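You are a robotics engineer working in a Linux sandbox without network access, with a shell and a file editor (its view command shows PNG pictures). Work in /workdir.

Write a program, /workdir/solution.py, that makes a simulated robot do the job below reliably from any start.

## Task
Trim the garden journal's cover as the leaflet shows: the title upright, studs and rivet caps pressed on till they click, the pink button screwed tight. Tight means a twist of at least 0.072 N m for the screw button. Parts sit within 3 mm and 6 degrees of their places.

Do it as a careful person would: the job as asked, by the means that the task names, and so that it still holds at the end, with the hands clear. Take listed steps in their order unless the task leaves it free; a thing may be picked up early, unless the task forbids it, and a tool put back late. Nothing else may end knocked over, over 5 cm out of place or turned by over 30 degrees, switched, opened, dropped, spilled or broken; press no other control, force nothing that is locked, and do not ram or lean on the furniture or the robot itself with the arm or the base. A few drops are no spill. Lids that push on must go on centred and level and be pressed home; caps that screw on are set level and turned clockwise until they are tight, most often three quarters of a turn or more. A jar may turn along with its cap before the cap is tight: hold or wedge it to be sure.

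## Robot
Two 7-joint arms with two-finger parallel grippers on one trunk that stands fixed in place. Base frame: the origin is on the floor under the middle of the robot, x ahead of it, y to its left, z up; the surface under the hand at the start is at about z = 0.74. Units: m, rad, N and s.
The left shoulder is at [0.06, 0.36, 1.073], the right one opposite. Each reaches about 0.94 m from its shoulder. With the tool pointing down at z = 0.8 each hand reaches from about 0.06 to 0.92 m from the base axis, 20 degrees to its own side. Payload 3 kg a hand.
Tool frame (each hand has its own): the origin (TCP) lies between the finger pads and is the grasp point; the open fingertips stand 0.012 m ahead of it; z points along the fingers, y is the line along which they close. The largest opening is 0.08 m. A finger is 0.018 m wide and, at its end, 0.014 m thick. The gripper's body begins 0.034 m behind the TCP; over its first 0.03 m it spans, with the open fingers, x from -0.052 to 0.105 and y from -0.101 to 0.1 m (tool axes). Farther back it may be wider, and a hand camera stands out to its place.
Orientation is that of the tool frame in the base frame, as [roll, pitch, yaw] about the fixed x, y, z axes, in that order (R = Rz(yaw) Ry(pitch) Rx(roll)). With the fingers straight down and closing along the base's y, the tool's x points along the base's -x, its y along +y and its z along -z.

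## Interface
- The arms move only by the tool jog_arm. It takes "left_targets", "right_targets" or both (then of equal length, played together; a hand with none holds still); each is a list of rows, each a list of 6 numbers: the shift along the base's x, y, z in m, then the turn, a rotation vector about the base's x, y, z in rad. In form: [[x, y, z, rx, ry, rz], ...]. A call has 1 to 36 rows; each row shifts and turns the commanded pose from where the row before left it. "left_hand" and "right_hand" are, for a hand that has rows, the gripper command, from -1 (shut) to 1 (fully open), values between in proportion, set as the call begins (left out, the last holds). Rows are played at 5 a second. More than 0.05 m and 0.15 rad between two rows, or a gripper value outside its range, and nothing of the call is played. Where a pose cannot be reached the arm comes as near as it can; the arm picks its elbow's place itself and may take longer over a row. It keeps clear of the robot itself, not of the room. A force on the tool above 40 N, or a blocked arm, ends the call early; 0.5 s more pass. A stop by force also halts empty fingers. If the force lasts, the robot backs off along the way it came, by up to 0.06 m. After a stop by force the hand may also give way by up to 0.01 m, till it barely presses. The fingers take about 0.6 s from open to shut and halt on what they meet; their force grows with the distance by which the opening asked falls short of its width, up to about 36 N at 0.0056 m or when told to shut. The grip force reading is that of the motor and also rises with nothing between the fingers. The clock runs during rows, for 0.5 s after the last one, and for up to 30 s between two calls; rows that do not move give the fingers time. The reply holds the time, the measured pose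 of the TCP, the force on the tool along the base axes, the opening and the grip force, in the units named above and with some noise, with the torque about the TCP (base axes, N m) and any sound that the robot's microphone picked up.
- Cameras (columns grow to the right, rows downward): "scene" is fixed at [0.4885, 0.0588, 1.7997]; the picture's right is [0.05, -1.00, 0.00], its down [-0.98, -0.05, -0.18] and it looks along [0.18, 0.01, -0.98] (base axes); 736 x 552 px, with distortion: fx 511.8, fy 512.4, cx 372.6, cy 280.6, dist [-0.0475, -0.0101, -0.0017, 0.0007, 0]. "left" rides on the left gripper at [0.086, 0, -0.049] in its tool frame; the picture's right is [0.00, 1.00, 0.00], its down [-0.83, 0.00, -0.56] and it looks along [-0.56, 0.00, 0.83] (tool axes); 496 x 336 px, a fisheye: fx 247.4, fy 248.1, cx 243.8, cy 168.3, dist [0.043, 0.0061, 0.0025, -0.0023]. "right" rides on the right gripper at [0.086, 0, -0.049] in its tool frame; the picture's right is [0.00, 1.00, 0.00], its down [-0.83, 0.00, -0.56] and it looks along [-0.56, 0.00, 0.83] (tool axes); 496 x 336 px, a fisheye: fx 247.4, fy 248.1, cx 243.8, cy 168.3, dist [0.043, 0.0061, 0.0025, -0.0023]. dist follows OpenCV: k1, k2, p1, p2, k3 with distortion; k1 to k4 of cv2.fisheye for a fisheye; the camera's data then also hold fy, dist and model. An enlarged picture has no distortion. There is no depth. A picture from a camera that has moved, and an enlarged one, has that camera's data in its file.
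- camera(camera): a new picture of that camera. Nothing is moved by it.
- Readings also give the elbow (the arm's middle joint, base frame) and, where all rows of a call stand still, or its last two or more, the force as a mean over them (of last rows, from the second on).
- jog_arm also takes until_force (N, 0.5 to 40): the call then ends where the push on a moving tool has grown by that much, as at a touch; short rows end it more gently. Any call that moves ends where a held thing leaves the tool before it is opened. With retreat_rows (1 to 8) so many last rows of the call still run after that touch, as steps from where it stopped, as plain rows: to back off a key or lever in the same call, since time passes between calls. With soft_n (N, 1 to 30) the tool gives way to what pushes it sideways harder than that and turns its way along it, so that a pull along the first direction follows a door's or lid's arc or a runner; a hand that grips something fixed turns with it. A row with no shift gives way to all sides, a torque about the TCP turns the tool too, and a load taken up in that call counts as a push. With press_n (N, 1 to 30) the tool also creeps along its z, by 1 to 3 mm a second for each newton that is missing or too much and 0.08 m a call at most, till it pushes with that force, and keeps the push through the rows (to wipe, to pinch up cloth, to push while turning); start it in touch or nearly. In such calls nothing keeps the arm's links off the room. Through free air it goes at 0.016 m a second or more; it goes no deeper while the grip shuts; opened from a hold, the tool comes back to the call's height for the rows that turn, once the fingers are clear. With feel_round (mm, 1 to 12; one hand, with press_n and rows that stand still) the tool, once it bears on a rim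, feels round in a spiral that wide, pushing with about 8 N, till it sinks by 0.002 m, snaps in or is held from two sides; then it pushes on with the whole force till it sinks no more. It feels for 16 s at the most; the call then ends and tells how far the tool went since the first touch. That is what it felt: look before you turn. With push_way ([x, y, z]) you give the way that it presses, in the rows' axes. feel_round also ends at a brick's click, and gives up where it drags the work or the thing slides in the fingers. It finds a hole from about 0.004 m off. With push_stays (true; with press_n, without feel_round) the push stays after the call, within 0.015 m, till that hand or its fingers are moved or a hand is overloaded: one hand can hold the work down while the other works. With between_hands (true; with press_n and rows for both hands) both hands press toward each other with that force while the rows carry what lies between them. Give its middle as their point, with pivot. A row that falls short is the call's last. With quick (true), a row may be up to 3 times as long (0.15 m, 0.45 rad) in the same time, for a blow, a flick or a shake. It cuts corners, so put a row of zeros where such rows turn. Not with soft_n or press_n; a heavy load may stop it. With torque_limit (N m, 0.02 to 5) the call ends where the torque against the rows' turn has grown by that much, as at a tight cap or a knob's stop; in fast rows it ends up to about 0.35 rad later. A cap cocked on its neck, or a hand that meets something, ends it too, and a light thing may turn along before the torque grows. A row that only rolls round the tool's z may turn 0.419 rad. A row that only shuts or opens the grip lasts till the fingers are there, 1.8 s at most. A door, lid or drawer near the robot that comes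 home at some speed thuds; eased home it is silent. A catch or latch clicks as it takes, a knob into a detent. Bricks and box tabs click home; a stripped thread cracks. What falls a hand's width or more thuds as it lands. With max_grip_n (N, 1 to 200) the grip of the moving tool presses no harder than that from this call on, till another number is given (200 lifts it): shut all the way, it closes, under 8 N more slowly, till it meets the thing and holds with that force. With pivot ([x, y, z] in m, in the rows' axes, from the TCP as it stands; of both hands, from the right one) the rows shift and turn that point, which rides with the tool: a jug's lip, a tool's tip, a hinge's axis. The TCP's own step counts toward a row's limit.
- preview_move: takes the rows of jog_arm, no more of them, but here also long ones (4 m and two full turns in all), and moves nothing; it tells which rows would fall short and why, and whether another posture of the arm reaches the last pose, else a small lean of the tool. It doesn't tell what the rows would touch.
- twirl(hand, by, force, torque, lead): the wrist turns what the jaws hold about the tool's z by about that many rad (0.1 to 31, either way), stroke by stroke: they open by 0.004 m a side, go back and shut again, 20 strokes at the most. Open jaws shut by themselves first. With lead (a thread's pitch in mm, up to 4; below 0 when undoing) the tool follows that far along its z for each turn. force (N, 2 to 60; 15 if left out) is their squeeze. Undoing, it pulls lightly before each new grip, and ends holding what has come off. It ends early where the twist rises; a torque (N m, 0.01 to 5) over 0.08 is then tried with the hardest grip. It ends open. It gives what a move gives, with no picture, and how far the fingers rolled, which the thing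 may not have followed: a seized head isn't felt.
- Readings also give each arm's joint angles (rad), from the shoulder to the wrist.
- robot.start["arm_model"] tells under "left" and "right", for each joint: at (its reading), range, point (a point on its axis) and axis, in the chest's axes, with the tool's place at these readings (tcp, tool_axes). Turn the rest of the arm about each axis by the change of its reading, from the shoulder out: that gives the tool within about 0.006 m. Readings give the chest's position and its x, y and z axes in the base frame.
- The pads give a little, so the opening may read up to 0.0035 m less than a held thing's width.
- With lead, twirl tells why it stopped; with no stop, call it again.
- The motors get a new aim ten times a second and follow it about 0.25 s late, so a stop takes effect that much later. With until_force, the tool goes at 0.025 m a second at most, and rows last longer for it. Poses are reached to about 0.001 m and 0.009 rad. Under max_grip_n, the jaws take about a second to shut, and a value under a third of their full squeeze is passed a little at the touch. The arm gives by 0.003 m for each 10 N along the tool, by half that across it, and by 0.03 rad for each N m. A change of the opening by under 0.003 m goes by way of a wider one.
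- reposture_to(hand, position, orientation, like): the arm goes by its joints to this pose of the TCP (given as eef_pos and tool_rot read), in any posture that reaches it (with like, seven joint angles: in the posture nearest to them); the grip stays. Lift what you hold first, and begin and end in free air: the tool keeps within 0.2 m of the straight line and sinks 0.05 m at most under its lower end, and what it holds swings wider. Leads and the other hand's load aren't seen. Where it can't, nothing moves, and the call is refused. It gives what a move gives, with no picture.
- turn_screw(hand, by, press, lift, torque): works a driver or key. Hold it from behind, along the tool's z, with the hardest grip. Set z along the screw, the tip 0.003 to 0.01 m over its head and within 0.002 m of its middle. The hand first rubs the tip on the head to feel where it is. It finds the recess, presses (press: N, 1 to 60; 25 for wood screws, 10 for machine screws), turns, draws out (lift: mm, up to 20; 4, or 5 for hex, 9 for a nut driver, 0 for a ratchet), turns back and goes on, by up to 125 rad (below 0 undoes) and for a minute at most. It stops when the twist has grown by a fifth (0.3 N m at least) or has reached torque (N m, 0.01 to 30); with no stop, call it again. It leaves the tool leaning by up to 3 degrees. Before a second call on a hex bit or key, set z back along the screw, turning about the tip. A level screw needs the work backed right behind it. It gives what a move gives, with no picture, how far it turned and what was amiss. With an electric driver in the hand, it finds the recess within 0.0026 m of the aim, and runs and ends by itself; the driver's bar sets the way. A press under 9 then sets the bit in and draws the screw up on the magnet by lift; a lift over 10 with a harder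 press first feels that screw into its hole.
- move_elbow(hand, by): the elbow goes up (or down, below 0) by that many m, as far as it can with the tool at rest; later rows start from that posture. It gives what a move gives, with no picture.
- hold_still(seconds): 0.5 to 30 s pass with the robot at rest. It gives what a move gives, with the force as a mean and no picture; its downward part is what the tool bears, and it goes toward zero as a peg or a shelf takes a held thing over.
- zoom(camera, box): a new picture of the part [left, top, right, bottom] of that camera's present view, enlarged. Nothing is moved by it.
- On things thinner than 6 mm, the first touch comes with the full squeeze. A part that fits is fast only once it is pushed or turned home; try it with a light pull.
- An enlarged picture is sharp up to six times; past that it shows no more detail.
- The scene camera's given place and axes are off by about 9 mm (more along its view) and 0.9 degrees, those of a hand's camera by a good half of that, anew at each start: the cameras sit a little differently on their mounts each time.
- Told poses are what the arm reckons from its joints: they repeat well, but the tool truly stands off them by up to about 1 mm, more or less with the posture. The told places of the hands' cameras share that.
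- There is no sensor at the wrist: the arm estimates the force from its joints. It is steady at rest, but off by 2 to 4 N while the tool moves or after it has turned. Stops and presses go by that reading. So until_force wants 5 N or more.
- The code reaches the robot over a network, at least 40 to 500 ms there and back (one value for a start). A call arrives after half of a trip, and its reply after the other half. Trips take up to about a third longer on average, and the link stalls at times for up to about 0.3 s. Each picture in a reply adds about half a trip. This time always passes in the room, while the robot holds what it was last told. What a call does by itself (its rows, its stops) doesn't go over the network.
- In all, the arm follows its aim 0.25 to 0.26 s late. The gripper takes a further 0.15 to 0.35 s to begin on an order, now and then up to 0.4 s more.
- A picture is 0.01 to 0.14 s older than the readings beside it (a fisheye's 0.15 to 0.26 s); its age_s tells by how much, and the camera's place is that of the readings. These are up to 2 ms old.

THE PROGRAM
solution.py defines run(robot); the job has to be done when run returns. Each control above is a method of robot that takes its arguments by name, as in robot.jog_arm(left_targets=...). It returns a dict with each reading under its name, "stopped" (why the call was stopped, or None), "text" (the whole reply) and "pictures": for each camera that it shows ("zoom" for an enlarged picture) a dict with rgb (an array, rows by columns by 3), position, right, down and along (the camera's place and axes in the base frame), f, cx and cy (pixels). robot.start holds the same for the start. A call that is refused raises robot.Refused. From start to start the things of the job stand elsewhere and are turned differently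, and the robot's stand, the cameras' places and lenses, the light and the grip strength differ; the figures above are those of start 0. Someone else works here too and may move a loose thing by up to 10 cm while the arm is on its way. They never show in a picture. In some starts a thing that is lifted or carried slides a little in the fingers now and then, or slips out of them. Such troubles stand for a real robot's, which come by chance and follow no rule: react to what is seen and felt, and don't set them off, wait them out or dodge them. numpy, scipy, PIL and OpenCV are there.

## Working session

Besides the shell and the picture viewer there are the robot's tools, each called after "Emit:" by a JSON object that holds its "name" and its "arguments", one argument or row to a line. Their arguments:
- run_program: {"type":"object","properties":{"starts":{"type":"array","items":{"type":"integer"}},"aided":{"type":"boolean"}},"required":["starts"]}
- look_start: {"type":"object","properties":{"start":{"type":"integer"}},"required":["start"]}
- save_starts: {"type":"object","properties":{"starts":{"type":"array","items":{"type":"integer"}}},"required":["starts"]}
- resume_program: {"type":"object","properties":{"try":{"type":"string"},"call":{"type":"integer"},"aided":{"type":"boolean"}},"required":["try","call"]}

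Start 0 reads:
clock: 0.0
left_eef_pos: [0.5385, 0.2272, 1.0904]
left_tool_rot: [3.141, 0.002, -3.14]
left_ft_force: [0.0, 0.0, 0.0]
left_torque: [0.0, 0.0, 0.0]
left_opening: 0.0799
left_grip_force: 0.2
left_joint angles: [0.155, -0.168, 0.112, 2.21, 0.021, 1.096, 0.257]
left_elbow: [0.0861, 0.3471, 1.398]
right_eef_pos: [0.5006, -0.199, 1.0897]
right_tool_rot: [-3.141, -0.002, 3.141]
right_ft_force: [0.0, 0.0, 0.0]
right_torque: [0.0, 0.0, 0.0]
right_opening: 0.0799
right_grip_force: 0.0
right_joint angles: [0.202, -0.251, 0.14, 2.295, 0.038, 1.096, 0.319]
right_elbow: [0.0578, -0.349, 1.399]
chest position: [0.0, -0.0002, 1.0731]
chest axes: [[1.0, 0.0004, 0.0], [-0.0004, 1.0, 0.0], [0.0, 0.0, 1.0]]
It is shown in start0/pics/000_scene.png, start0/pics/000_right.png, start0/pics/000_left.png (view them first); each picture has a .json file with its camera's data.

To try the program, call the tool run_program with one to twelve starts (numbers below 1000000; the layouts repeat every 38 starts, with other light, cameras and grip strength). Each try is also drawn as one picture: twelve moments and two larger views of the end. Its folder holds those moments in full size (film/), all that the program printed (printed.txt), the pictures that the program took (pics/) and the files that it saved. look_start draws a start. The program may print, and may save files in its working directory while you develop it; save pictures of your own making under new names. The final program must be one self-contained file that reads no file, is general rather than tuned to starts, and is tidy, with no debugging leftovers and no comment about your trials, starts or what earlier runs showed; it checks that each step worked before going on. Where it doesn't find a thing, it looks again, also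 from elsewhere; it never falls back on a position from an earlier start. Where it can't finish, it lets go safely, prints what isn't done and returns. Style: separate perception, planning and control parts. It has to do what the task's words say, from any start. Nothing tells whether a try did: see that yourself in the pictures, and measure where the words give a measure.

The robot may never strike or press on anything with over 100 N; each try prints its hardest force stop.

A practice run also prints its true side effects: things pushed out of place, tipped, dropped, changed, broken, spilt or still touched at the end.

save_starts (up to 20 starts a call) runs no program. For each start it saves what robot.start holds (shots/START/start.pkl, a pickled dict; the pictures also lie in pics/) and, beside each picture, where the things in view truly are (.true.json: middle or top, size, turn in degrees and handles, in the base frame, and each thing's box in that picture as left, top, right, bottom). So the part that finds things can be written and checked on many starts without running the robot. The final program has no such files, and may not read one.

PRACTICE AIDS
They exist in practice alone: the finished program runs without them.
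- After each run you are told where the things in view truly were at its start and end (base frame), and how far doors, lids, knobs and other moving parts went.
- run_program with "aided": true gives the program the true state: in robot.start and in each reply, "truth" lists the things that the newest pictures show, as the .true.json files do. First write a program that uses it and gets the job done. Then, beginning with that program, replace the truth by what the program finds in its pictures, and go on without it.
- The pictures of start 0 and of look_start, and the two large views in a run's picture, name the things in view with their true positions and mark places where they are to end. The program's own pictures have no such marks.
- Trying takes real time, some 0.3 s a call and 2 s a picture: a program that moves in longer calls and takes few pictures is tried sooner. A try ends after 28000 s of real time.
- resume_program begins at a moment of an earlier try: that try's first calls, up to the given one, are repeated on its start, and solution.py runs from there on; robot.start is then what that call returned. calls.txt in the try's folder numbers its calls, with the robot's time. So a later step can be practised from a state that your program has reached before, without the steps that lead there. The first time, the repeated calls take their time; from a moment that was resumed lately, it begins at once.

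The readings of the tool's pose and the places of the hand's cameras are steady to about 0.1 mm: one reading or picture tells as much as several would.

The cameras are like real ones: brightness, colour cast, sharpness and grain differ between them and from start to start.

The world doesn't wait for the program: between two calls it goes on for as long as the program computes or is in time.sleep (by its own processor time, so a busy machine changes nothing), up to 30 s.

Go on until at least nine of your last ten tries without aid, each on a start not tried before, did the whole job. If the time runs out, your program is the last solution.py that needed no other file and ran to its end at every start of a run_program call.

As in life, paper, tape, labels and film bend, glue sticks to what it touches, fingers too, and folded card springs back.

```bash
cd /workdir; ls -laR . | head -50; nproc; python3 -c "import cv2, scipy, numpy; print(cv2.__version__, scipy.__version__, numpy.__version__)"; cat start0/pics/*.json
```

```text
.:
total 16
drwxr-xr-x  4 agent agent 4096 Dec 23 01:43 .
drwxr-xr-x 22 root  root  4096 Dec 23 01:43 ..
drwxr-xr-x  2 agent agent 4096 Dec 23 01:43 pics
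drwxr-xr-x  3 agent agent 4096 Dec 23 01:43 start0

./pics:
total 8
drwxr-xr-x 2 agent agent 4096 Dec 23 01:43 .
drwxr-xr-x 4 agent agent 4096 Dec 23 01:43 ..

./start0:
total 12
drwxr-xr-x 3 agent agent 4096 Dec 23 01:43 .
drwxr-xr-x 4 agent agent 4096 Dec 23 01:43 ..
drwxr-xr-x 2 agent agent 4096 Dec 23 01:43 pics

./start0/pics:
total 956
drwxr-xr-x 2 agent agent   4096 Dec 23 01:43 .
drwxr-xr-x 3 agent agent   4096 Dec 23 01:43 ..
-rw-r--r-- 1 agent agent    270 Jan  1  1970 000_left.json
-rw-r--r-- 1 agent agent 198496 Jan  1  1970 000_left.png
-rw-r--r-- 1 agent agent    270 Jan  1  1970 000_right.json
-rw-r--r-- 1 agent agent 195134 Jan  1  1970 000_right.png
-rw-r--r-- 1 agent agent    278 Jan  1  1970 000_scene.json
-rw-r--r-- 1 agent agent 558507 Jan  1  1970 000_scene.png
2
4.12.0 1.16.1 2.3.5
{"position": [0.4522, 0.2268, 1.1391], "right": [-0.0016, 1.0, -0.0008], "down": [0.8252, 0.0018, 0.5648], "along": [0.5648, 0.0003, -0.8252], "f": 247.4, "cx": 243.8, "cy": 168.3, "fy": 248.1, "dist": [0.043, 0.0061, 0.0025, -0.0023], "model": "fisheye", "age_s": 0.22}{"position": [0.4146, -0.1991, 1.1383], "right": [-0.0005, 1.0, -0.0001], "down": [0.8271, 0.0005, 0.562], "along": [0.562, 0.0002, -0.8271], "f": 247.4, "cx": 243.8, "cy": 168.3, "fy": 248.1, "dist": [0.043, 0.0061, 0.0025, -0.0023], "model": "fisheye", "age_s": 0.176}{"position": [0.4885, 0.0588, 1.7997], "right": [0.0525, -0.9986, 0.0], "down": [-0.9819, -0.0516, -0.1821], "along": [0.1819, 0.0096, -0.9833], "f": 511.8, "cx": 372.6, "cy": 280.6, "fy": 512.4, "dist": [-0.0475, -0.0101, -0.0017, 0.0007, 0], "model": "radial", "age_s": 0.038}
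```

View /workdir/start0/pics/000_scene.png

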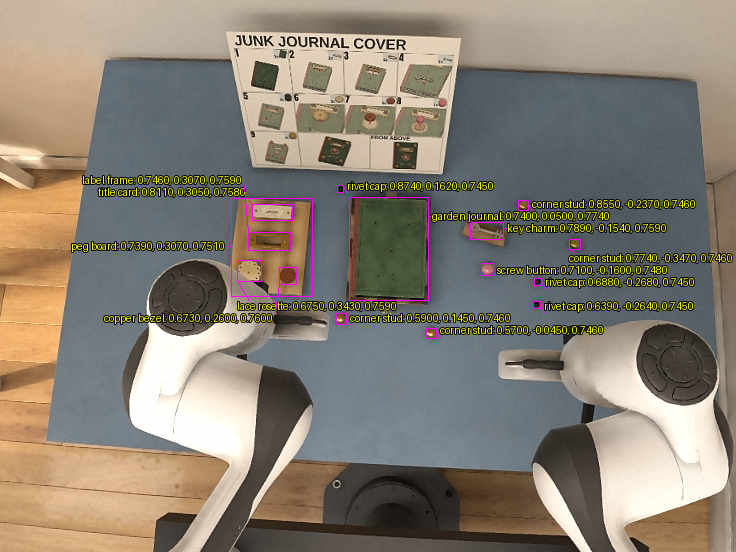

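View /workdir/start0/pics/000_right.png

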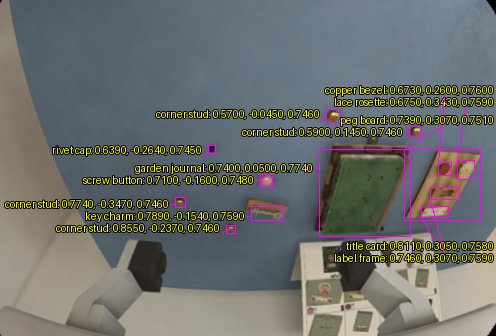

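View /workdir/start0/pics/000_left.png

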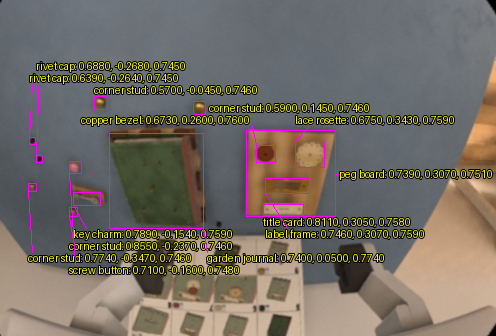

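```bash
cd /workdir; cat > solution.py <<'E'
import pickle, numpy as np
from PIL import Image
def run(robot):
    print({k:v for k,v in robot.start.items() if k!='pictures'})
    print({k:{a:b for a,b in v.items() if a!='rgb'} for k,v in robot.start['pictures'].items()})
    for b in ([220,20,470,190],[225,40,345,130],[340,40,460,130],[230,90,350,180],[335,90,455,180],[320,185,460,315],[215,190,345,305],[450,190,570,280]):
        r=robot.zoom(camera='scene',box=b)
        print(r['text'])
        print({k:{a:(b if a!='rgb' else b.shape) for a,b in v.items()} for k,v in r['pictures'].items()})
E
```

```text
(no output)
```

Emit:
{"name": "run_program", "arguments": {
  "starts": [0],
  "aided": true
}}

```text
start 0: the program ran to its end; ended at 3 s after 8 calls; force stops 0; side effects: none; picture: runs/001_start0/film.png
truly, at the start (base frame, m): title card middle [0.811, 0.305, 0.758], turned -91.0 degrees; label frame middle [0.746, 0.307, 0.759], turned -91.0 degrees; lace rosette middle [0.675, 0.343, 0.759], turned -91.0 degrees; copper bezel middle [0.673, 0.26, 0.76], turned -91.0 degrees; key charm middle [0.789, -0.154, 0.759], turned -104.0 degrees; corner stud middle [0.855, -0.237, 0.746], turned -89.0 degrees; corner stud middle [0.57, -0.045, 0.746], turned -159.0 degrees; corner stud middle [0.59, 0.145, 0.746], turned -32.0 degrees; corner stud middle [0.774, -0.347, 0.746], turned 62.0 degrees; rivet cap middle [0.639, -0.264, 0.745], turned 177.0 degrees; rivet cap middle [0.688, -0.268, 0.745], turned 158.0 degrees; rivet cap middle [0.874, 0.162, 0.745], turned 74.0 degrees; screw button middle [0.71, -0.16, 0.748], turned 102.0 degrees; peg board middle [0.739, 0.307, 0.751], turned -91.0 degrees; garden journal middle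 [0.74, 0.05, 0.774], turned -90.0 degrees
truly, at the end (base frame, m): title card middle [0.811, 0.305, 0.758], turned -91.0 degrees; label frame middle [0.746, 0.307, 0.759], turned -91.0 degrees; lace rosette middle [0.675, 0.343, 0.759], turned -91.0 degrees; copper bezel middle [0.673, 0.26, 0.76], turned -91.0 degrees; key charm middle [0.789, -0.154, 0.759], turned -104.0 degrees; corner stud middle [0.855, -0.237, 0.746], turned -89.0 degrees; corner stud middle [0.57, -0.045, 0.746], turned -159.0 degrees; corner stud middle [0.59, 0.145, 0.746], turned -32.0 degrees; corner stud middle [0.774, -0.347, 0.746], turned 62.0 degrees; rivet cap middle [0.639, -0.264, 0.745], turned 177.0 degrees; rivet cap middle [0.688, -0.268, 0.745], turned 158.0 degrees; rivet cap middle [0.874, 0.162, 0.745], turned 74.0 degrees; screw button middle [0.71, -0.16, 0.748], turned 102.0 degrees; peg board middle [0.739, 0.307, 0.751], turned -91.0 degrees; garden journal middle [0.74, 0.05, 0.774], turned -90.0 degrees
s; it has an f, cx and cy of its own
{'zoom': {'position': array([0.4885, 0.0588, 1.7997]), 'right': array([ 0.0525, -0.9986,  0.    ]), 'down': array([-0.9819, -0.0516, -0.1821]), 'along': array([ 0.1819,  0.0096, -0.9833]), 'f': 1483.0, 'cx': 450.1, 'cy': 789.4, 'age_s': 0.055, 'rgb': (550, 736, 3)}}
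5.93 times; it has an f, cx and cy of its own
{'zoom': {'position': array([0.4885, 0.0588, 1.7997]), 'right': array([ 0.0525, -0.9986,  0.    ]), 'down': array([-0.9819, -0.0516, -0.1821]), 'along': array([ 0.1819,  0.0096, -0.9833]), 'f': 3036.4, 'cx': 894.9, 'cy': 1445.2, 'age_s': 0.097, 'rgb': (550, 736, 3)}}
5.99 times; it has an f, cx and cy of its own
{'zoom': {'position': array([0.4885, 0.0588, 1.7997]), 'right': array([ 0.0525, -0.9986,  0.    ]), 'down': array([-0.9819, -0.0516, -0.1821]), 'along': array([ 0.1819,  0.0096, -0.9833]), 'f': 3064.8, 'cx': 202.3, 'cy': 1453.6, 'age_s': 0.072, 'rgb': (550, 736, 3)}}
6.01 times; it has an f, cx and cy of its own
{'zoom': {'position': array([0.4885, 0.0588, 1.7997]), 'right': array([ 0.0525, -0.9986,  0.    ]), 'down': array([-0.9819, -0.0516, -0.1821]), 'along': array([ 0.1819,  0.0096, -0.9833]), 'f': 3076.3, 'cx': 869.3, 'cy': 1154.9, 'age_s': 0.047, 'rgb': (550, 736, 3)}}
6.06 times; it has an f, cx and cy of its own
{'zoom': {'position': array([0.4885, 0.0588, 1.7997]), 'right': array([ 0.0525, -0.9986,  0.    ]), 'down': array([-0.9819, -0.0516, -0.1821]), 'along': array([ 0.1819,  0.0096, -0.9833]), 'f': 3099.6, 'cx': 231.6, 'cy': 1159.5, 'age_s': 0.069, 'rgb': (550, 736, 3)}}
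4.23 times; it has an f, cx and cy of its own
{'zoom': {'position': array([0.4885, 0.0588, 1.7997]), 'right': array([ 0.0525, -0.9986,  0.    ]), 'down': array([-0.9819, -0.0516, -0.1821]), 'along': array([ 0.1819,  0.0096, -0.9833]), 'f': 2166.0, 'cx': 294.3, 'cy': 404.5, 'age_s': 0.034, 'rgb': (550, 736, 3)}}
4.76 times; it has an f, cx and cy of its own
{'zoom': {'position': array([0.4885, 0.0588, 1.7997]), 'right': array([ 0.0525, -0.9986,  0.    ]), 'down': array([-0.9819, -0.0516, -0.1821]), 'along': array([ 0.1819,  0.0096, -0.9833]), 'f': 2438.2, 'cx': 811.3, 'cy': 433.3, 'age_s': 0.086, 'rgb': (550, 736, 3)}}
6.06 times; it has an f, cx and cy of its own
{'zoom': {'position': array([0.4885, 0.0588, 1.7997]), 'right': array([ 0.0525, -0.9986,  0.    ]), 'down': array([-0.9819, -0.0516, -0.1821]), 'along': array([ 0.1819,  0.0096, -0.9833]), 'f': 3103.4, 'cx': -469.9, 'cy': 552.5, 'age_s': 0.092, 'rgb': (550, 736, 3)}}
```

Emit:
{"name": "save_starts", "arguments": {
  "starts": [0,1,2,3,4,5,6,7,8,9,10,11,12,13,14,15,16,17,18,19]
}}

```text
shots/0: start.pkl, pics/000_scene.true.json, pics/000_right.true.json, pics/000_left.true.json
shots/1: start.pkl, pics/000_scene.true.json, pics/000_right.true.json, pics/000_left.true.json
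shots/2: start.pkl, pics/000_scene.true.json, pics/000_right.true.json, pics/000_left.true.json
shots/3: start.pkl, pics/000_scene.true.json, pics/000_right.true.json, pics/000_left.true.json
shots/4: start.pkl, pics/000_scene.true.json, pics/000_right.true.json, pics/000_left.true.json
shots/5: start.pkl, pics/000_scene.true.json, pics/000_right.true.json, pics/000_left.true.json
shots/6: start.pkl, pics/000_scene.true.json, pics/000_right.true.json, pics/000_left.true.json
shots/7: start.pkl, pics/000_scene.true.json, pics/000_right.true.json, pics/000_left.true.json
shots/8: start.pkl, pics/000_scene.true.json, pics/000_right.true.json, pics/000_left.true.json
shots/9: start.pkl, pics/000_scene.true.json, pics/000_right.true.json, pics/000_left.true.json
shots/10: start.pkl, pics/000_scene.true.json, pics/000_right.true.json, pics/000_left.true.json
shots/11: start.pkl, pics/000_scene.true.json, pics/000_right.true.json, pics/000_left.true.json
shots/12: start.pkl, pics/000_scene.true.json, pics/000_right.true.json, pics/000_left.true.json
shots/13: start.pkl, pics/000_scene.true.json, pics/000_right.true.json, pics/000_left.true.json
shots/14: start.pkl, pics/000_scene.true.json, pics/000_right.true.json, pics/000_left.true.json
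shots/15: start.pkl, pics/000_scene.true.json, pics/000_right.true.json, pics/000_left.true.json
shots/16: start.pkl, pics/000_scene.true.json, pics/000_right.true.json, pics/000_left.true.json
shots/17: start.pkl, pics/000_scene.true.json, pics/000_right.true.json, pics/000_left.true.json
shots/18: start.pkl, pics/000_scene.true.json, pics/000_right.true.json, pics/000_left.true.json
shots/19: start.pkl, pics/000_scene.true.json, pics/000_right.true.json, pics/000_left.true.json
```

```bash
cd /workdir; ls -R runs/001_start0 shots/0; head -c 9000 runs/001_start0/printed.txt; echo; cat shots/0/pics/000_scene.true.json
```

```text
runs/001_start0:
calls.txt
film
film.png
pics
printed.txt
solution.py

runs/001_start0/film:
00_0s.png
01_0s.png
02_0s.png
03_0s.png
04_0s.png
05_0s.png
06_3s.png
07_3s.png
08_3s.png
09_3s.png
10_3s.png
11_3s.png

runs/001_start0/pics:
000_left.json
000_left.png
000_right.json
000_right.png
000_scene.json
000_scene.png
001_zoom.json
001_zoom.png
002_zoom.json
002_zoom.png
003_zoom.json
003_zoom.png
004_zoom.json
004_zoom.png
005_zoom.json
005_zoom.png
006_zoom.json
006_zoom.png
007_zoom.json
007_zoom.png
008_zoom.json
008_zoom.png

shots/0:
pics
start.pkl

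shots/0/pics:
000_left.json
000_left.png
000_left.true.json
000_right.json
000_right.png
000_right.true.json
000_scene.json
000_scene.png
000_scene.true.json
{'stopped': None, 'text': 'clock: 0.0\nleft_eef_pos: [0.5385, 0.2272, 1.0904]\nleft_tool_rot: [3.141, 0.002, -3.14]\nleft_ft_force: [0.0, 0.0, 0.0]\nleft_torque: [0.0, 0.0, 0.0]\nleft_opening: 0.0799\nleft_grip_force: 0.2\nleft_joint angles: [0.155, -0.168, 0.112, 2.21, 0.021, 1.096, 0.257]\nleft_elbow: [0.0861, 0.3471, 1.398]\nright_eef_pos: [0.5006, -0.199, 1.0897]\nright_tool_rot: [-3.141, -0.002, 3.141]\nright_ft_force: [0.0, 0.0, 0.0]\nright_torque: [0.0, 0.0, 0.0]\nright_opening: 0.0799\nright_grip_force: 0.0\nright_joint angles: [0.202, -0.251, 0.14, 2.295, 0.038, 1.096, 0.319]\nright_elbow: [0.0578, -0.349, 1.399]\nchest position: [0.0, -0.0002, 1.0731]\nchest axes: [[1.0, 0.0004, 0.0], [-0.0004, 1.0, 0.0], [0.0, 0.0, 1.0]]', 'clock': 0.0, 'left_eef_pos': [0.5385, 0.2272, 1.0904], 'left_tool_rot': [3.141, 0.002, -3.14], 'left_ft_force': [0.0, 0.0, 0.0], 'left_torque': [0.0, 0.0, 0.0], 'left_opening': 0.0799, 'left_grip_force': 0.2, 'left_joint angles': [0.155, -0.168, 0.112, 2.21, 0.021, 1.096, 0.257], 'left_elbow': [0.0861, 0.3471, 1.398], 'right_eef_pos': [0.5006, -0.199, 1.0897], 'right_tool_rot': [-3.141, -0.002, 3.141], 'right_ft_force': [0.0, 0.0, 0.0], 'right_torque': [0.0, 0.0, 0.0], 'right_opening': 0.0799, 'right_grip_force': 0.0, 'right_joint angles': [0.202, -0.251, 0.14, 2.295, 0.038, 1.096, 0.319], 'right_elbow': [0.0578, -0.349, 1.399], 'chest position': [0.0, -0.0002, 1.0731], 'chest axes': [[1.0, 0.0004, 0.0], [-0.0004, 1.0, 0.0], [0.0, 0.0, 1.0]], 'truth': [{'name': 'title card', 'centre': [0.811, 0.305, 0.758], 'size': [0.084, 0.028, 0.003], 'yaw': -91.0, 'tilt': 0, 'foot_top_z': [0.757, 0.76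]}, {'name': 'label frame', 'centre': [0.746, 0.307, 0.759], 'size': [0.088, 0.032, 0.004], 'yaw': -91.0, 'tilt': 0, 'foot_top_z': [0.757, 0.761]}, {'name': 'lace rosette', 'centre': [0.675, 0.343, 0.759], 'size': [0.054, 0.054, 0.004], 'yaw': -91.0, 'tilt': 0, 'foot_top_z': [0.757, 0.761]}, {'name': 'copper bezel', 'centre': [0.673, 0.26, 0.76], 'size': [0.034, 0.034, 0.006], 'yaw': -91.0, 'tilt': 0, 'foot_top_z': [0.757, 0.763]}, {'name': 'key charm', 'centre': [0.789, -0.154, 0.759], 'size': [0.072, 0.021, 0.005], 'yaw': -104.0, 'tilt': 0, 'foot_top_z': [0.757, 0.762]}, {'name': 'corner stud', 'centre': [0.855, -0.237, 0.746], 'size': [0.021, 0.021, 0.012], 'yaw': -89.0, 'tilt': 0, 'foot_top_z': [0.74, 0.752]}, {'name': 'corner stud', 'centre': [0.57, -0.045, 0.746], 'size': [0.021, 0.021, 0.012], 'yaw': -159.0, 'tilt': 0, 'foot_top_z': [0.74, 0.752]}, {'name': 'corner stud', 'centre': [0.59, 0.145, 0.746], 'size': [0.021, 0.021, 0.012], 'yaw': -32.0, 'tilt': 0, 'foot_top_z': [0.74, 0.752]}, {'name': 'corner stud', 'centre': [0.774, -0.347, 0.746], 'size': [0.021, 0.021, 0.012], 'yaw': 62.0, 'tilt': 0, 'foot_top_z': [0.74, 0.752]}, {'name': 'rivet cap', 'centre': [0.639, -0.264, 0.745], 'size': [0.012, 0.012, 0.011], 'yaw': 177.0, 'tilt': 0, 'foot_top_z': [0.74, 0.751]}, {'name': 'rivet cap', 'centre': [0.688, -0.268, 0.745], 'size': [0.012, 0.012, 0.011], 'yaw': 158.0, 'tilt': 0, 'foot_top_z': [0.74, 0.751]}, {'name': 'rivet cap', 'centre': [0.874, 0.162, 0.745], 'size': [0.012, 0.012, 0.011], 'yaw': 74.0, 'tilt': 0, 'foot_top_z': [0.74, 0.751]}, {'name': 'screw button', 'centre': [0.71, -0.16, 0.748], 'size': [0.024, 0.024, 0.016], 'yaw': 102.0, 'tilt': 0, 'foot_top_z': [0.74, 0.756]}, {'name': 'peg board', 'centre': [0.739, 0.307, 0.751], 'size': [0.16, 0.205, 0.022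], 'yaw': -91.0, 'tilt': 0, 'foot_top_z': [0.74, 0.762]}, {'name': 'garden journal', 'centre': [0.74, 0.05, 0.774], 'size': [0.152, 0.208, 0.052], 'yaw': -90.0, 'tilt': 0, 'foot_top_z': [0.748, 0.799]}], 'arm_model': {'left': {'at': [0.15499, -0.16808, 0.111, 2.20994, 0.02059, 1.09659, 0.25604], 'range': [[-2.86234, 2.86234], [-1.72788, 1.72788], [-2.86234, 2.86234], [0.10472, 3.03687], [-2.86234, 2.86234], [-0.57596, 3.12414], [-3.64774, 2.07694]], 'point': [[0.06, 0.36, 0.0], [0.06, 0.36, 0.0], [0.0078, 0.3682, 0.3115], [0.0862, 0.3467, 0.3253], [0.4531, 0.2493, 0.2242], [0.4531, 0.2493, 0.2242], [0.5384, 0.227, 0.1174]], 'axis': [[0.0, 0.0, -1.0], [0.1544, 0.988, 0.0], [0.1653, -0.0258, -0.9859], [0.2613, 0.9651, 0.0185], [-0.8619, 0.2247, 0.4546], [0.2523, 0.9676, 0.0002], [-0.0022, 0.0004, 1.0]], 'slides': [False, False, False, False, False, False, False], 'tcp': [0.5387, 0.227, 0.0174], 'tool_axes': [[-1.0, -0.001, -0.0022], [-0.001, 1.0, -0.0004], [0.0022, -0.0004, -1.0]]}, 'right': {'at': [0.20193, -0.2515, 0.13875, 2.29581, 0.0391, 1.09624, 0.31852], 'range': [[-2.86234, 2.86234], [-1.72788, 1.72788], [-2.86234, 2.86234], [0.10472, 3.03687], [-2.86234, 2.86234], [-0.57596, 3.12414], [-3.64774, 2.07694]], 'point': [[0.06, -0.36, 0.0], [0.06, -0.36, 0.0], [-0.017, -0.3758, 0.3061], [0.0582, -0.3487, 0.3264], [0.4172, -0.2269, 0.2239], [0.4172, -0.2269, 0.2239], [0.5007, -0.1993, 0.1168]], 'axis': [[0.0, 0.0, 1.0], [-0.2006, 0.9797, 0.0], [-0.2438, -0.0499, 0.9685], [-0.33, 0.9434, -0.0344], [0.8443, 0.2786, -0.4578], [-0.3132, 0.9497, 0.0004], [-0.001, 0.0001, -1.0]], 'slides': [False, False, False, False, False, False, False], 'tcp': [0.5006, -0.1993, 0.0168], 'tool_axes': [[-1.0, 0.0, 0.001], [0.0, 1.0, 0.0001], [-0.001, 0.0001, -1.0]]}}}
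{'scene': {'position': array([0.4885, 0.0588, 1.7997]), 'right': array([ 0.0525, -0.9986,  0.    ]), 'down': array([-0.9819, -0.0516, -0.1821]), 'along': array([ 0.1819,  0.0096, -0.9833]), 'f': 511.8, 'cx': 372.6, 'cy': 280.6, 'fy': 512.4, 'dist': array([-0.0475, -0.0101, -0.0017,  0.0007,  0.    ]), 'model': 'radial', 'age_s': 0.038}, 'right': {'position': array([ 0.4146, -0.1991,  1.1383]), 'right': array([-5.e-04,  1.e+00, -1.e-04]), 'down': array([8.271e-01, 5.000e-04, 5.620e-01]), 'along': array([ 5.620e-01,  2.000e-04, -8.271e-01]), 'f': 247.4, 'cx': 243.8, 'cy': 168.3, 'fy': 248.1, 'dist': array([ 0.043 ,  0.0061,  0.0025, -0.0023]), 'model': 'fisheye', 'age_s': 0.176}, 'left': {'position': array([0.4522, 0.2268, 1.1391]), 'right': array([-1.6e-03,  1.0e+00, -8.0e-04]), 'down': array([0.8252, 0.0018, 0.5648]), 'along': array([ 5.648e-01,  3.000e-04, -8.252e-01]), 'f': 247.4, 'cx': 243.8, 'cy': 168.3, 'fy': 248.1, 'dist': array([ 0.043 ,  0.0061,  0.0025, -0.0023]), 'model': 'fisheye', 'age_s': 0.22}}
2.90 times; it has an f, cx and cy of its own
{'zoom': {'position': array([0.4885, 0.0588, 1.7997]), 'right': array([ 0.0525, -0.9986,  0.    ]), 'down': array([-0.9819, -0.0516, -0.1821]), 'along': array([ 0.1819,  0.0096, -0.9833]), 'f': 1483.0, 'cx': 450.1, 'cy': 789.4, 'age_s': 0.055, 'rgb': (550, 736, 3)}}
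5.93 times; it has an f, cx and cy of its own
{'zoom': {'position': array([0.4885, 0.0588, 1.7997]), 'right': array([ 0.0525, -0.9986,  0.    ]), 'down': array([-0.9819, -0.0516, -0.1821]), 'along': array([ 0.1819,  0.0096, -0.9833]), 'f': 3036.4, 'cx': 894.9, 'cy': 1445.2, 'age_s': 0.097, 'rgb': (550, 736, 3)}}
5.99 times; it has an f, cx and cy of its own
{'zoom': {'position': array([0.4885, 0.0588, 1.7997]), 'right': array([ 0.0525, -0.9986,  0.    ]), 'down': array([-0.9819, -0.0516, -0.1821]), 'along': array([ 0.1819,  0.0096, -0.9833]), 'f': 3064.8, 'cx': 202.3, 'cy': 1453.6, 'age_s': 0.072, 'rgb': (550, 736, 3)}}
6.01 times; it has an f, cx and cy of its own
{'zoom': {'position': array([0.4885, 0.0588, 1.7997]), 'right': array([ 0.0525, -0.9986,  0.    ]), 'down': array([-0.9819, -0.0516, -0.1821]), 'along': array([ 0.1819,  0.0096, -0.9833]), 'f': 3076.3, 'cx': 869.3, 'cy': 1154.9, 'age_s': 0.047, 'rgb': (550, 736, 3)}}
6.06 times; it has an f, cx and cy of its own
{'zoom': {'position': array([0.4885, 0.0588, 1.7997]), 'right': array([ 0.0525, -0.9986,  0.    ]), 'down': array([-0.9819, -0.0516, -0.1821]), 'along': array([ 0.1819,  0.0096, -0.9833]), 'f': 3099.6, 'cx': 231.6, 'cy': 1159.5, 'age_s': 0.069, 'rgb': (550, 736, 3)}}
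4.23 times; it has an f, cx and cy of its own
{'zoom': {'position': array([0.4885, 0.0588, 1.7997]), 'right': array([ 0.0525, -0.9986,  0.    ]), 'down': array([-0.9819, -0.0516, -0.1821]), 'along': array([ 0.1819,  0.0096, -0.9833]), 'f': 2166.0, 'cx': 294.3, 'cy': 404.5, 'age_s': 0.034, 'rgb': (550, 736, 3)}}
4.76 times; it has an f, cx and cy of its own
{'zoom': {'position': array([0.4885, 0.0588, 1.7997]), 'right': array([ 0.0525, -0.9986,  0.    ]), 'down': array([-0.9819, -0.0516, -0.1821]), 'along': array([ 0.1819,  0.0096, -0.9833]), 'f': 2438.2, 'cx': 811.3, 'cy': 433.3, 'age_s': 0.086, 'rgb': (550, 736, 3)}}
6.06 times; it has an f, cx and cy of its own
{'zoom': {'position': array([0.4885, 0.0588, 1.7997]), 'right': array([ 0.0525, -0.9986,  0.    ]), 'down': array([-0.9819, -0.0516, -0.1821]), 'along': array([ 0.1819,  0.0096, -0.9833]), 'f': 3103.4, 'cx': -469.9, 'cy': 552.5, 'age_s': 0.092, 'rgb': (550, 736, 3)}}

{"time_s": 0.0, "things": [{"name": "title card", "centre": [0.811, 0.305, 0.758], "size": [0.084, 0.028, 0.003], "yaw": -91.0, "tilt": 0, "foot_top_z": [0.757, 0.76], "box": [252, 204, 292, 220]}, {"name": "label frame", "centre": [0.746, 0.307, 0.759], "size": [0.088, 0.032, 0.004], "yaw": -91.0, "tilt": 0, "foot_top_z": [0.757, 0.761], "box": [248, 232, 290, 250]}, {"name": "lace rosette", "centre": [0.675, 0.343, 0.759], "size": [0.054, 0.054, 0.004], "yaw": -91.0, "tilt": 0, "foot_top_z": [0.757, 0.761], "box": [237, 260, 261, 281]}, {"name": "copper bezel", "centre": [0.673, 0.26, 0.76], "size": [0.034, 0.034, 0.006], "yaw": -91.0, "tilt": 0, "foot_top_z": [0.757, 0.763], "box": [279, 267, 296, 284]}, {"name": "key charm", "centre": [0.789, -0.154, 0.759], "size": [0.072, 0.021, 0.005], "yaw": -104.0, "tilt": 0, "foot_top_z": [0.757, 0.762],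 "box": [470, 222, 503, 239]}, {"name": "corner stud", "centre": [0.855, -0.237, 0.746], "size": [0.021, 0.021, 0.012], "yaw": -89.0, "tilt": 0, "foot_top_z": [0.74, 0.752], "box": [518, 200, 528, 210]}, {"name": "corner stud", "centre": [0.57, -0.045, 0.746], "size": [0.021, 0.021, 0.012], "yaw": -159.0, "tilt": 0, "foot_top_z": [0.74, 0.752], "box": [426, 328, 436, 338]}, {"name": "corner stud", "centre": [0.59, 0.145, 0.746], "size": [0.021, 0.021, 0.012], "yaw": -32.0, "tilt": 0, "foot_top_z": [0.74, 0.752], "box": [336, 313, 346, 324]}, {"name": "corner stud", "centre": [0.774, -0.347, 0.746], "size": [0.021, 0.021, 0.012], "yaw": 62.0, "tilt": 0, "foot_top_z": [0.74, 0.752], "box": [569, 239, 580, 249]}, {"name": "rivet cap", "centre": [0.639, -0.264, 0.745], "size": [0.012, 0.012, 0.011], "yaw": 177.0, "tilt": 0, "foot_top_z": [0.74, 0.751], "box": [533, 301, 540, 308]}, {"name": "rivet cap", "centre": [0.688, -0.268, 0.745], "size": [0.012, 0.012, 0.011], "yaw": 158.0, "tilt": 0, "foot_top_z": [0.74, 0.751], "box": [534, 278, 541, 285]}, {"name": "rivet cap", "centre": [0.874, 0.162, 0.745], "size": [0.012, 0.012, 0.011], "yaw": 74.0, "tilt": 0, "foot_top_z": [0.74, 0.751], "box": [337, 185, 343, 192]}, {"name": "screw button", "centre": [0.71, -0.16, 0.748], "size": [0.024, 0.024, 0.016], "yaw": 102.0, "tilt": 0, "foot_top_z": [0.74, 0.756], "box": [481, 263, 493, 275]}, {"name": "peg board", "centre": [0.739, 0.307, 0.751], "size": [0.16, 0.205, 0.022], "yaw": -91.0, "tilt": 0, "foot_top_z": [0.74, 0.762], "box": [231, 198, 312, 296]}, {"name": "garden journal", "centre": [0.74, 0.05, 0.774], "size": [0.152, 0.208, 0.052], "yaw": -90.0, "tilt": 0, "foot_top_z": [0.748, 0.799], "box": [349, 197, 428, 300]}]}
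```

View /workdir/runs/001_start0/film.png

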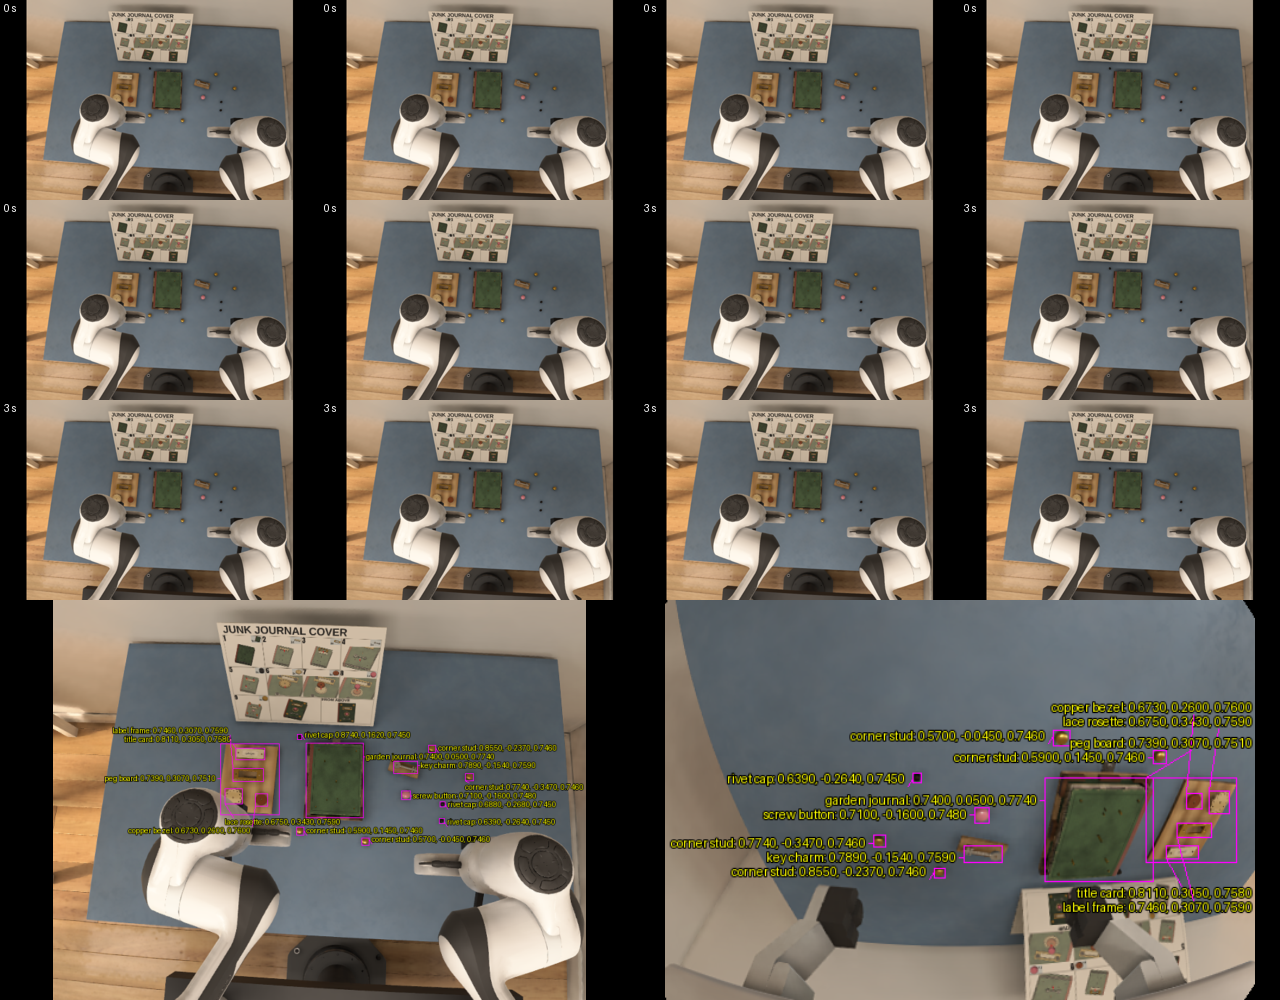

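```bash
cd /workdir; mkdir -p dev v; cat > dev/mont.py <<'E'
import sys
from PIL import Image, ImageDraw
def mont(files,out,cols=2,scale=1.0,label=True):
    ims=[Image.open(f).convert('RGB') if isinstance(f,str) else Image.fromarray(f) for f in files]
    ims=[i.resize((int(i.width*scale),int(i.height*scale)),Image.LANCZOS) for i in ims]
    w=max(i.width for i in ims);h=max(i.height for i in ims)
    rows=(len(ims)+cols-1)//cols
    M=Image.new('RGB',(w*cols,h*rows))
    d=ImageDraw.Draw(M)
    for k,i in enumerate(ims):
        M.paste(i,((k%cols)*w,(k//cols)*h))
        if label and isinstance(files[k],str): d.text(((k%cols)*w+3,(k//cols)*h+3),files[k][-34:],fill=(255,255,0))
    M.save(out)
if __name__=='__main__':
    mont(sys.argv[4:],sys.argv[1],int(sys.argv[2]),float(sys.argv[3]))
E
python3 dev/mont.py v/a.png 2 1 runs/001_start0/pics/00[2-5]_zoom.png;python3 dev/mont.py v/b.png 2 1 runs/001_start0/pics/00[1678]_zoom.png
```

```text
(no output)
```

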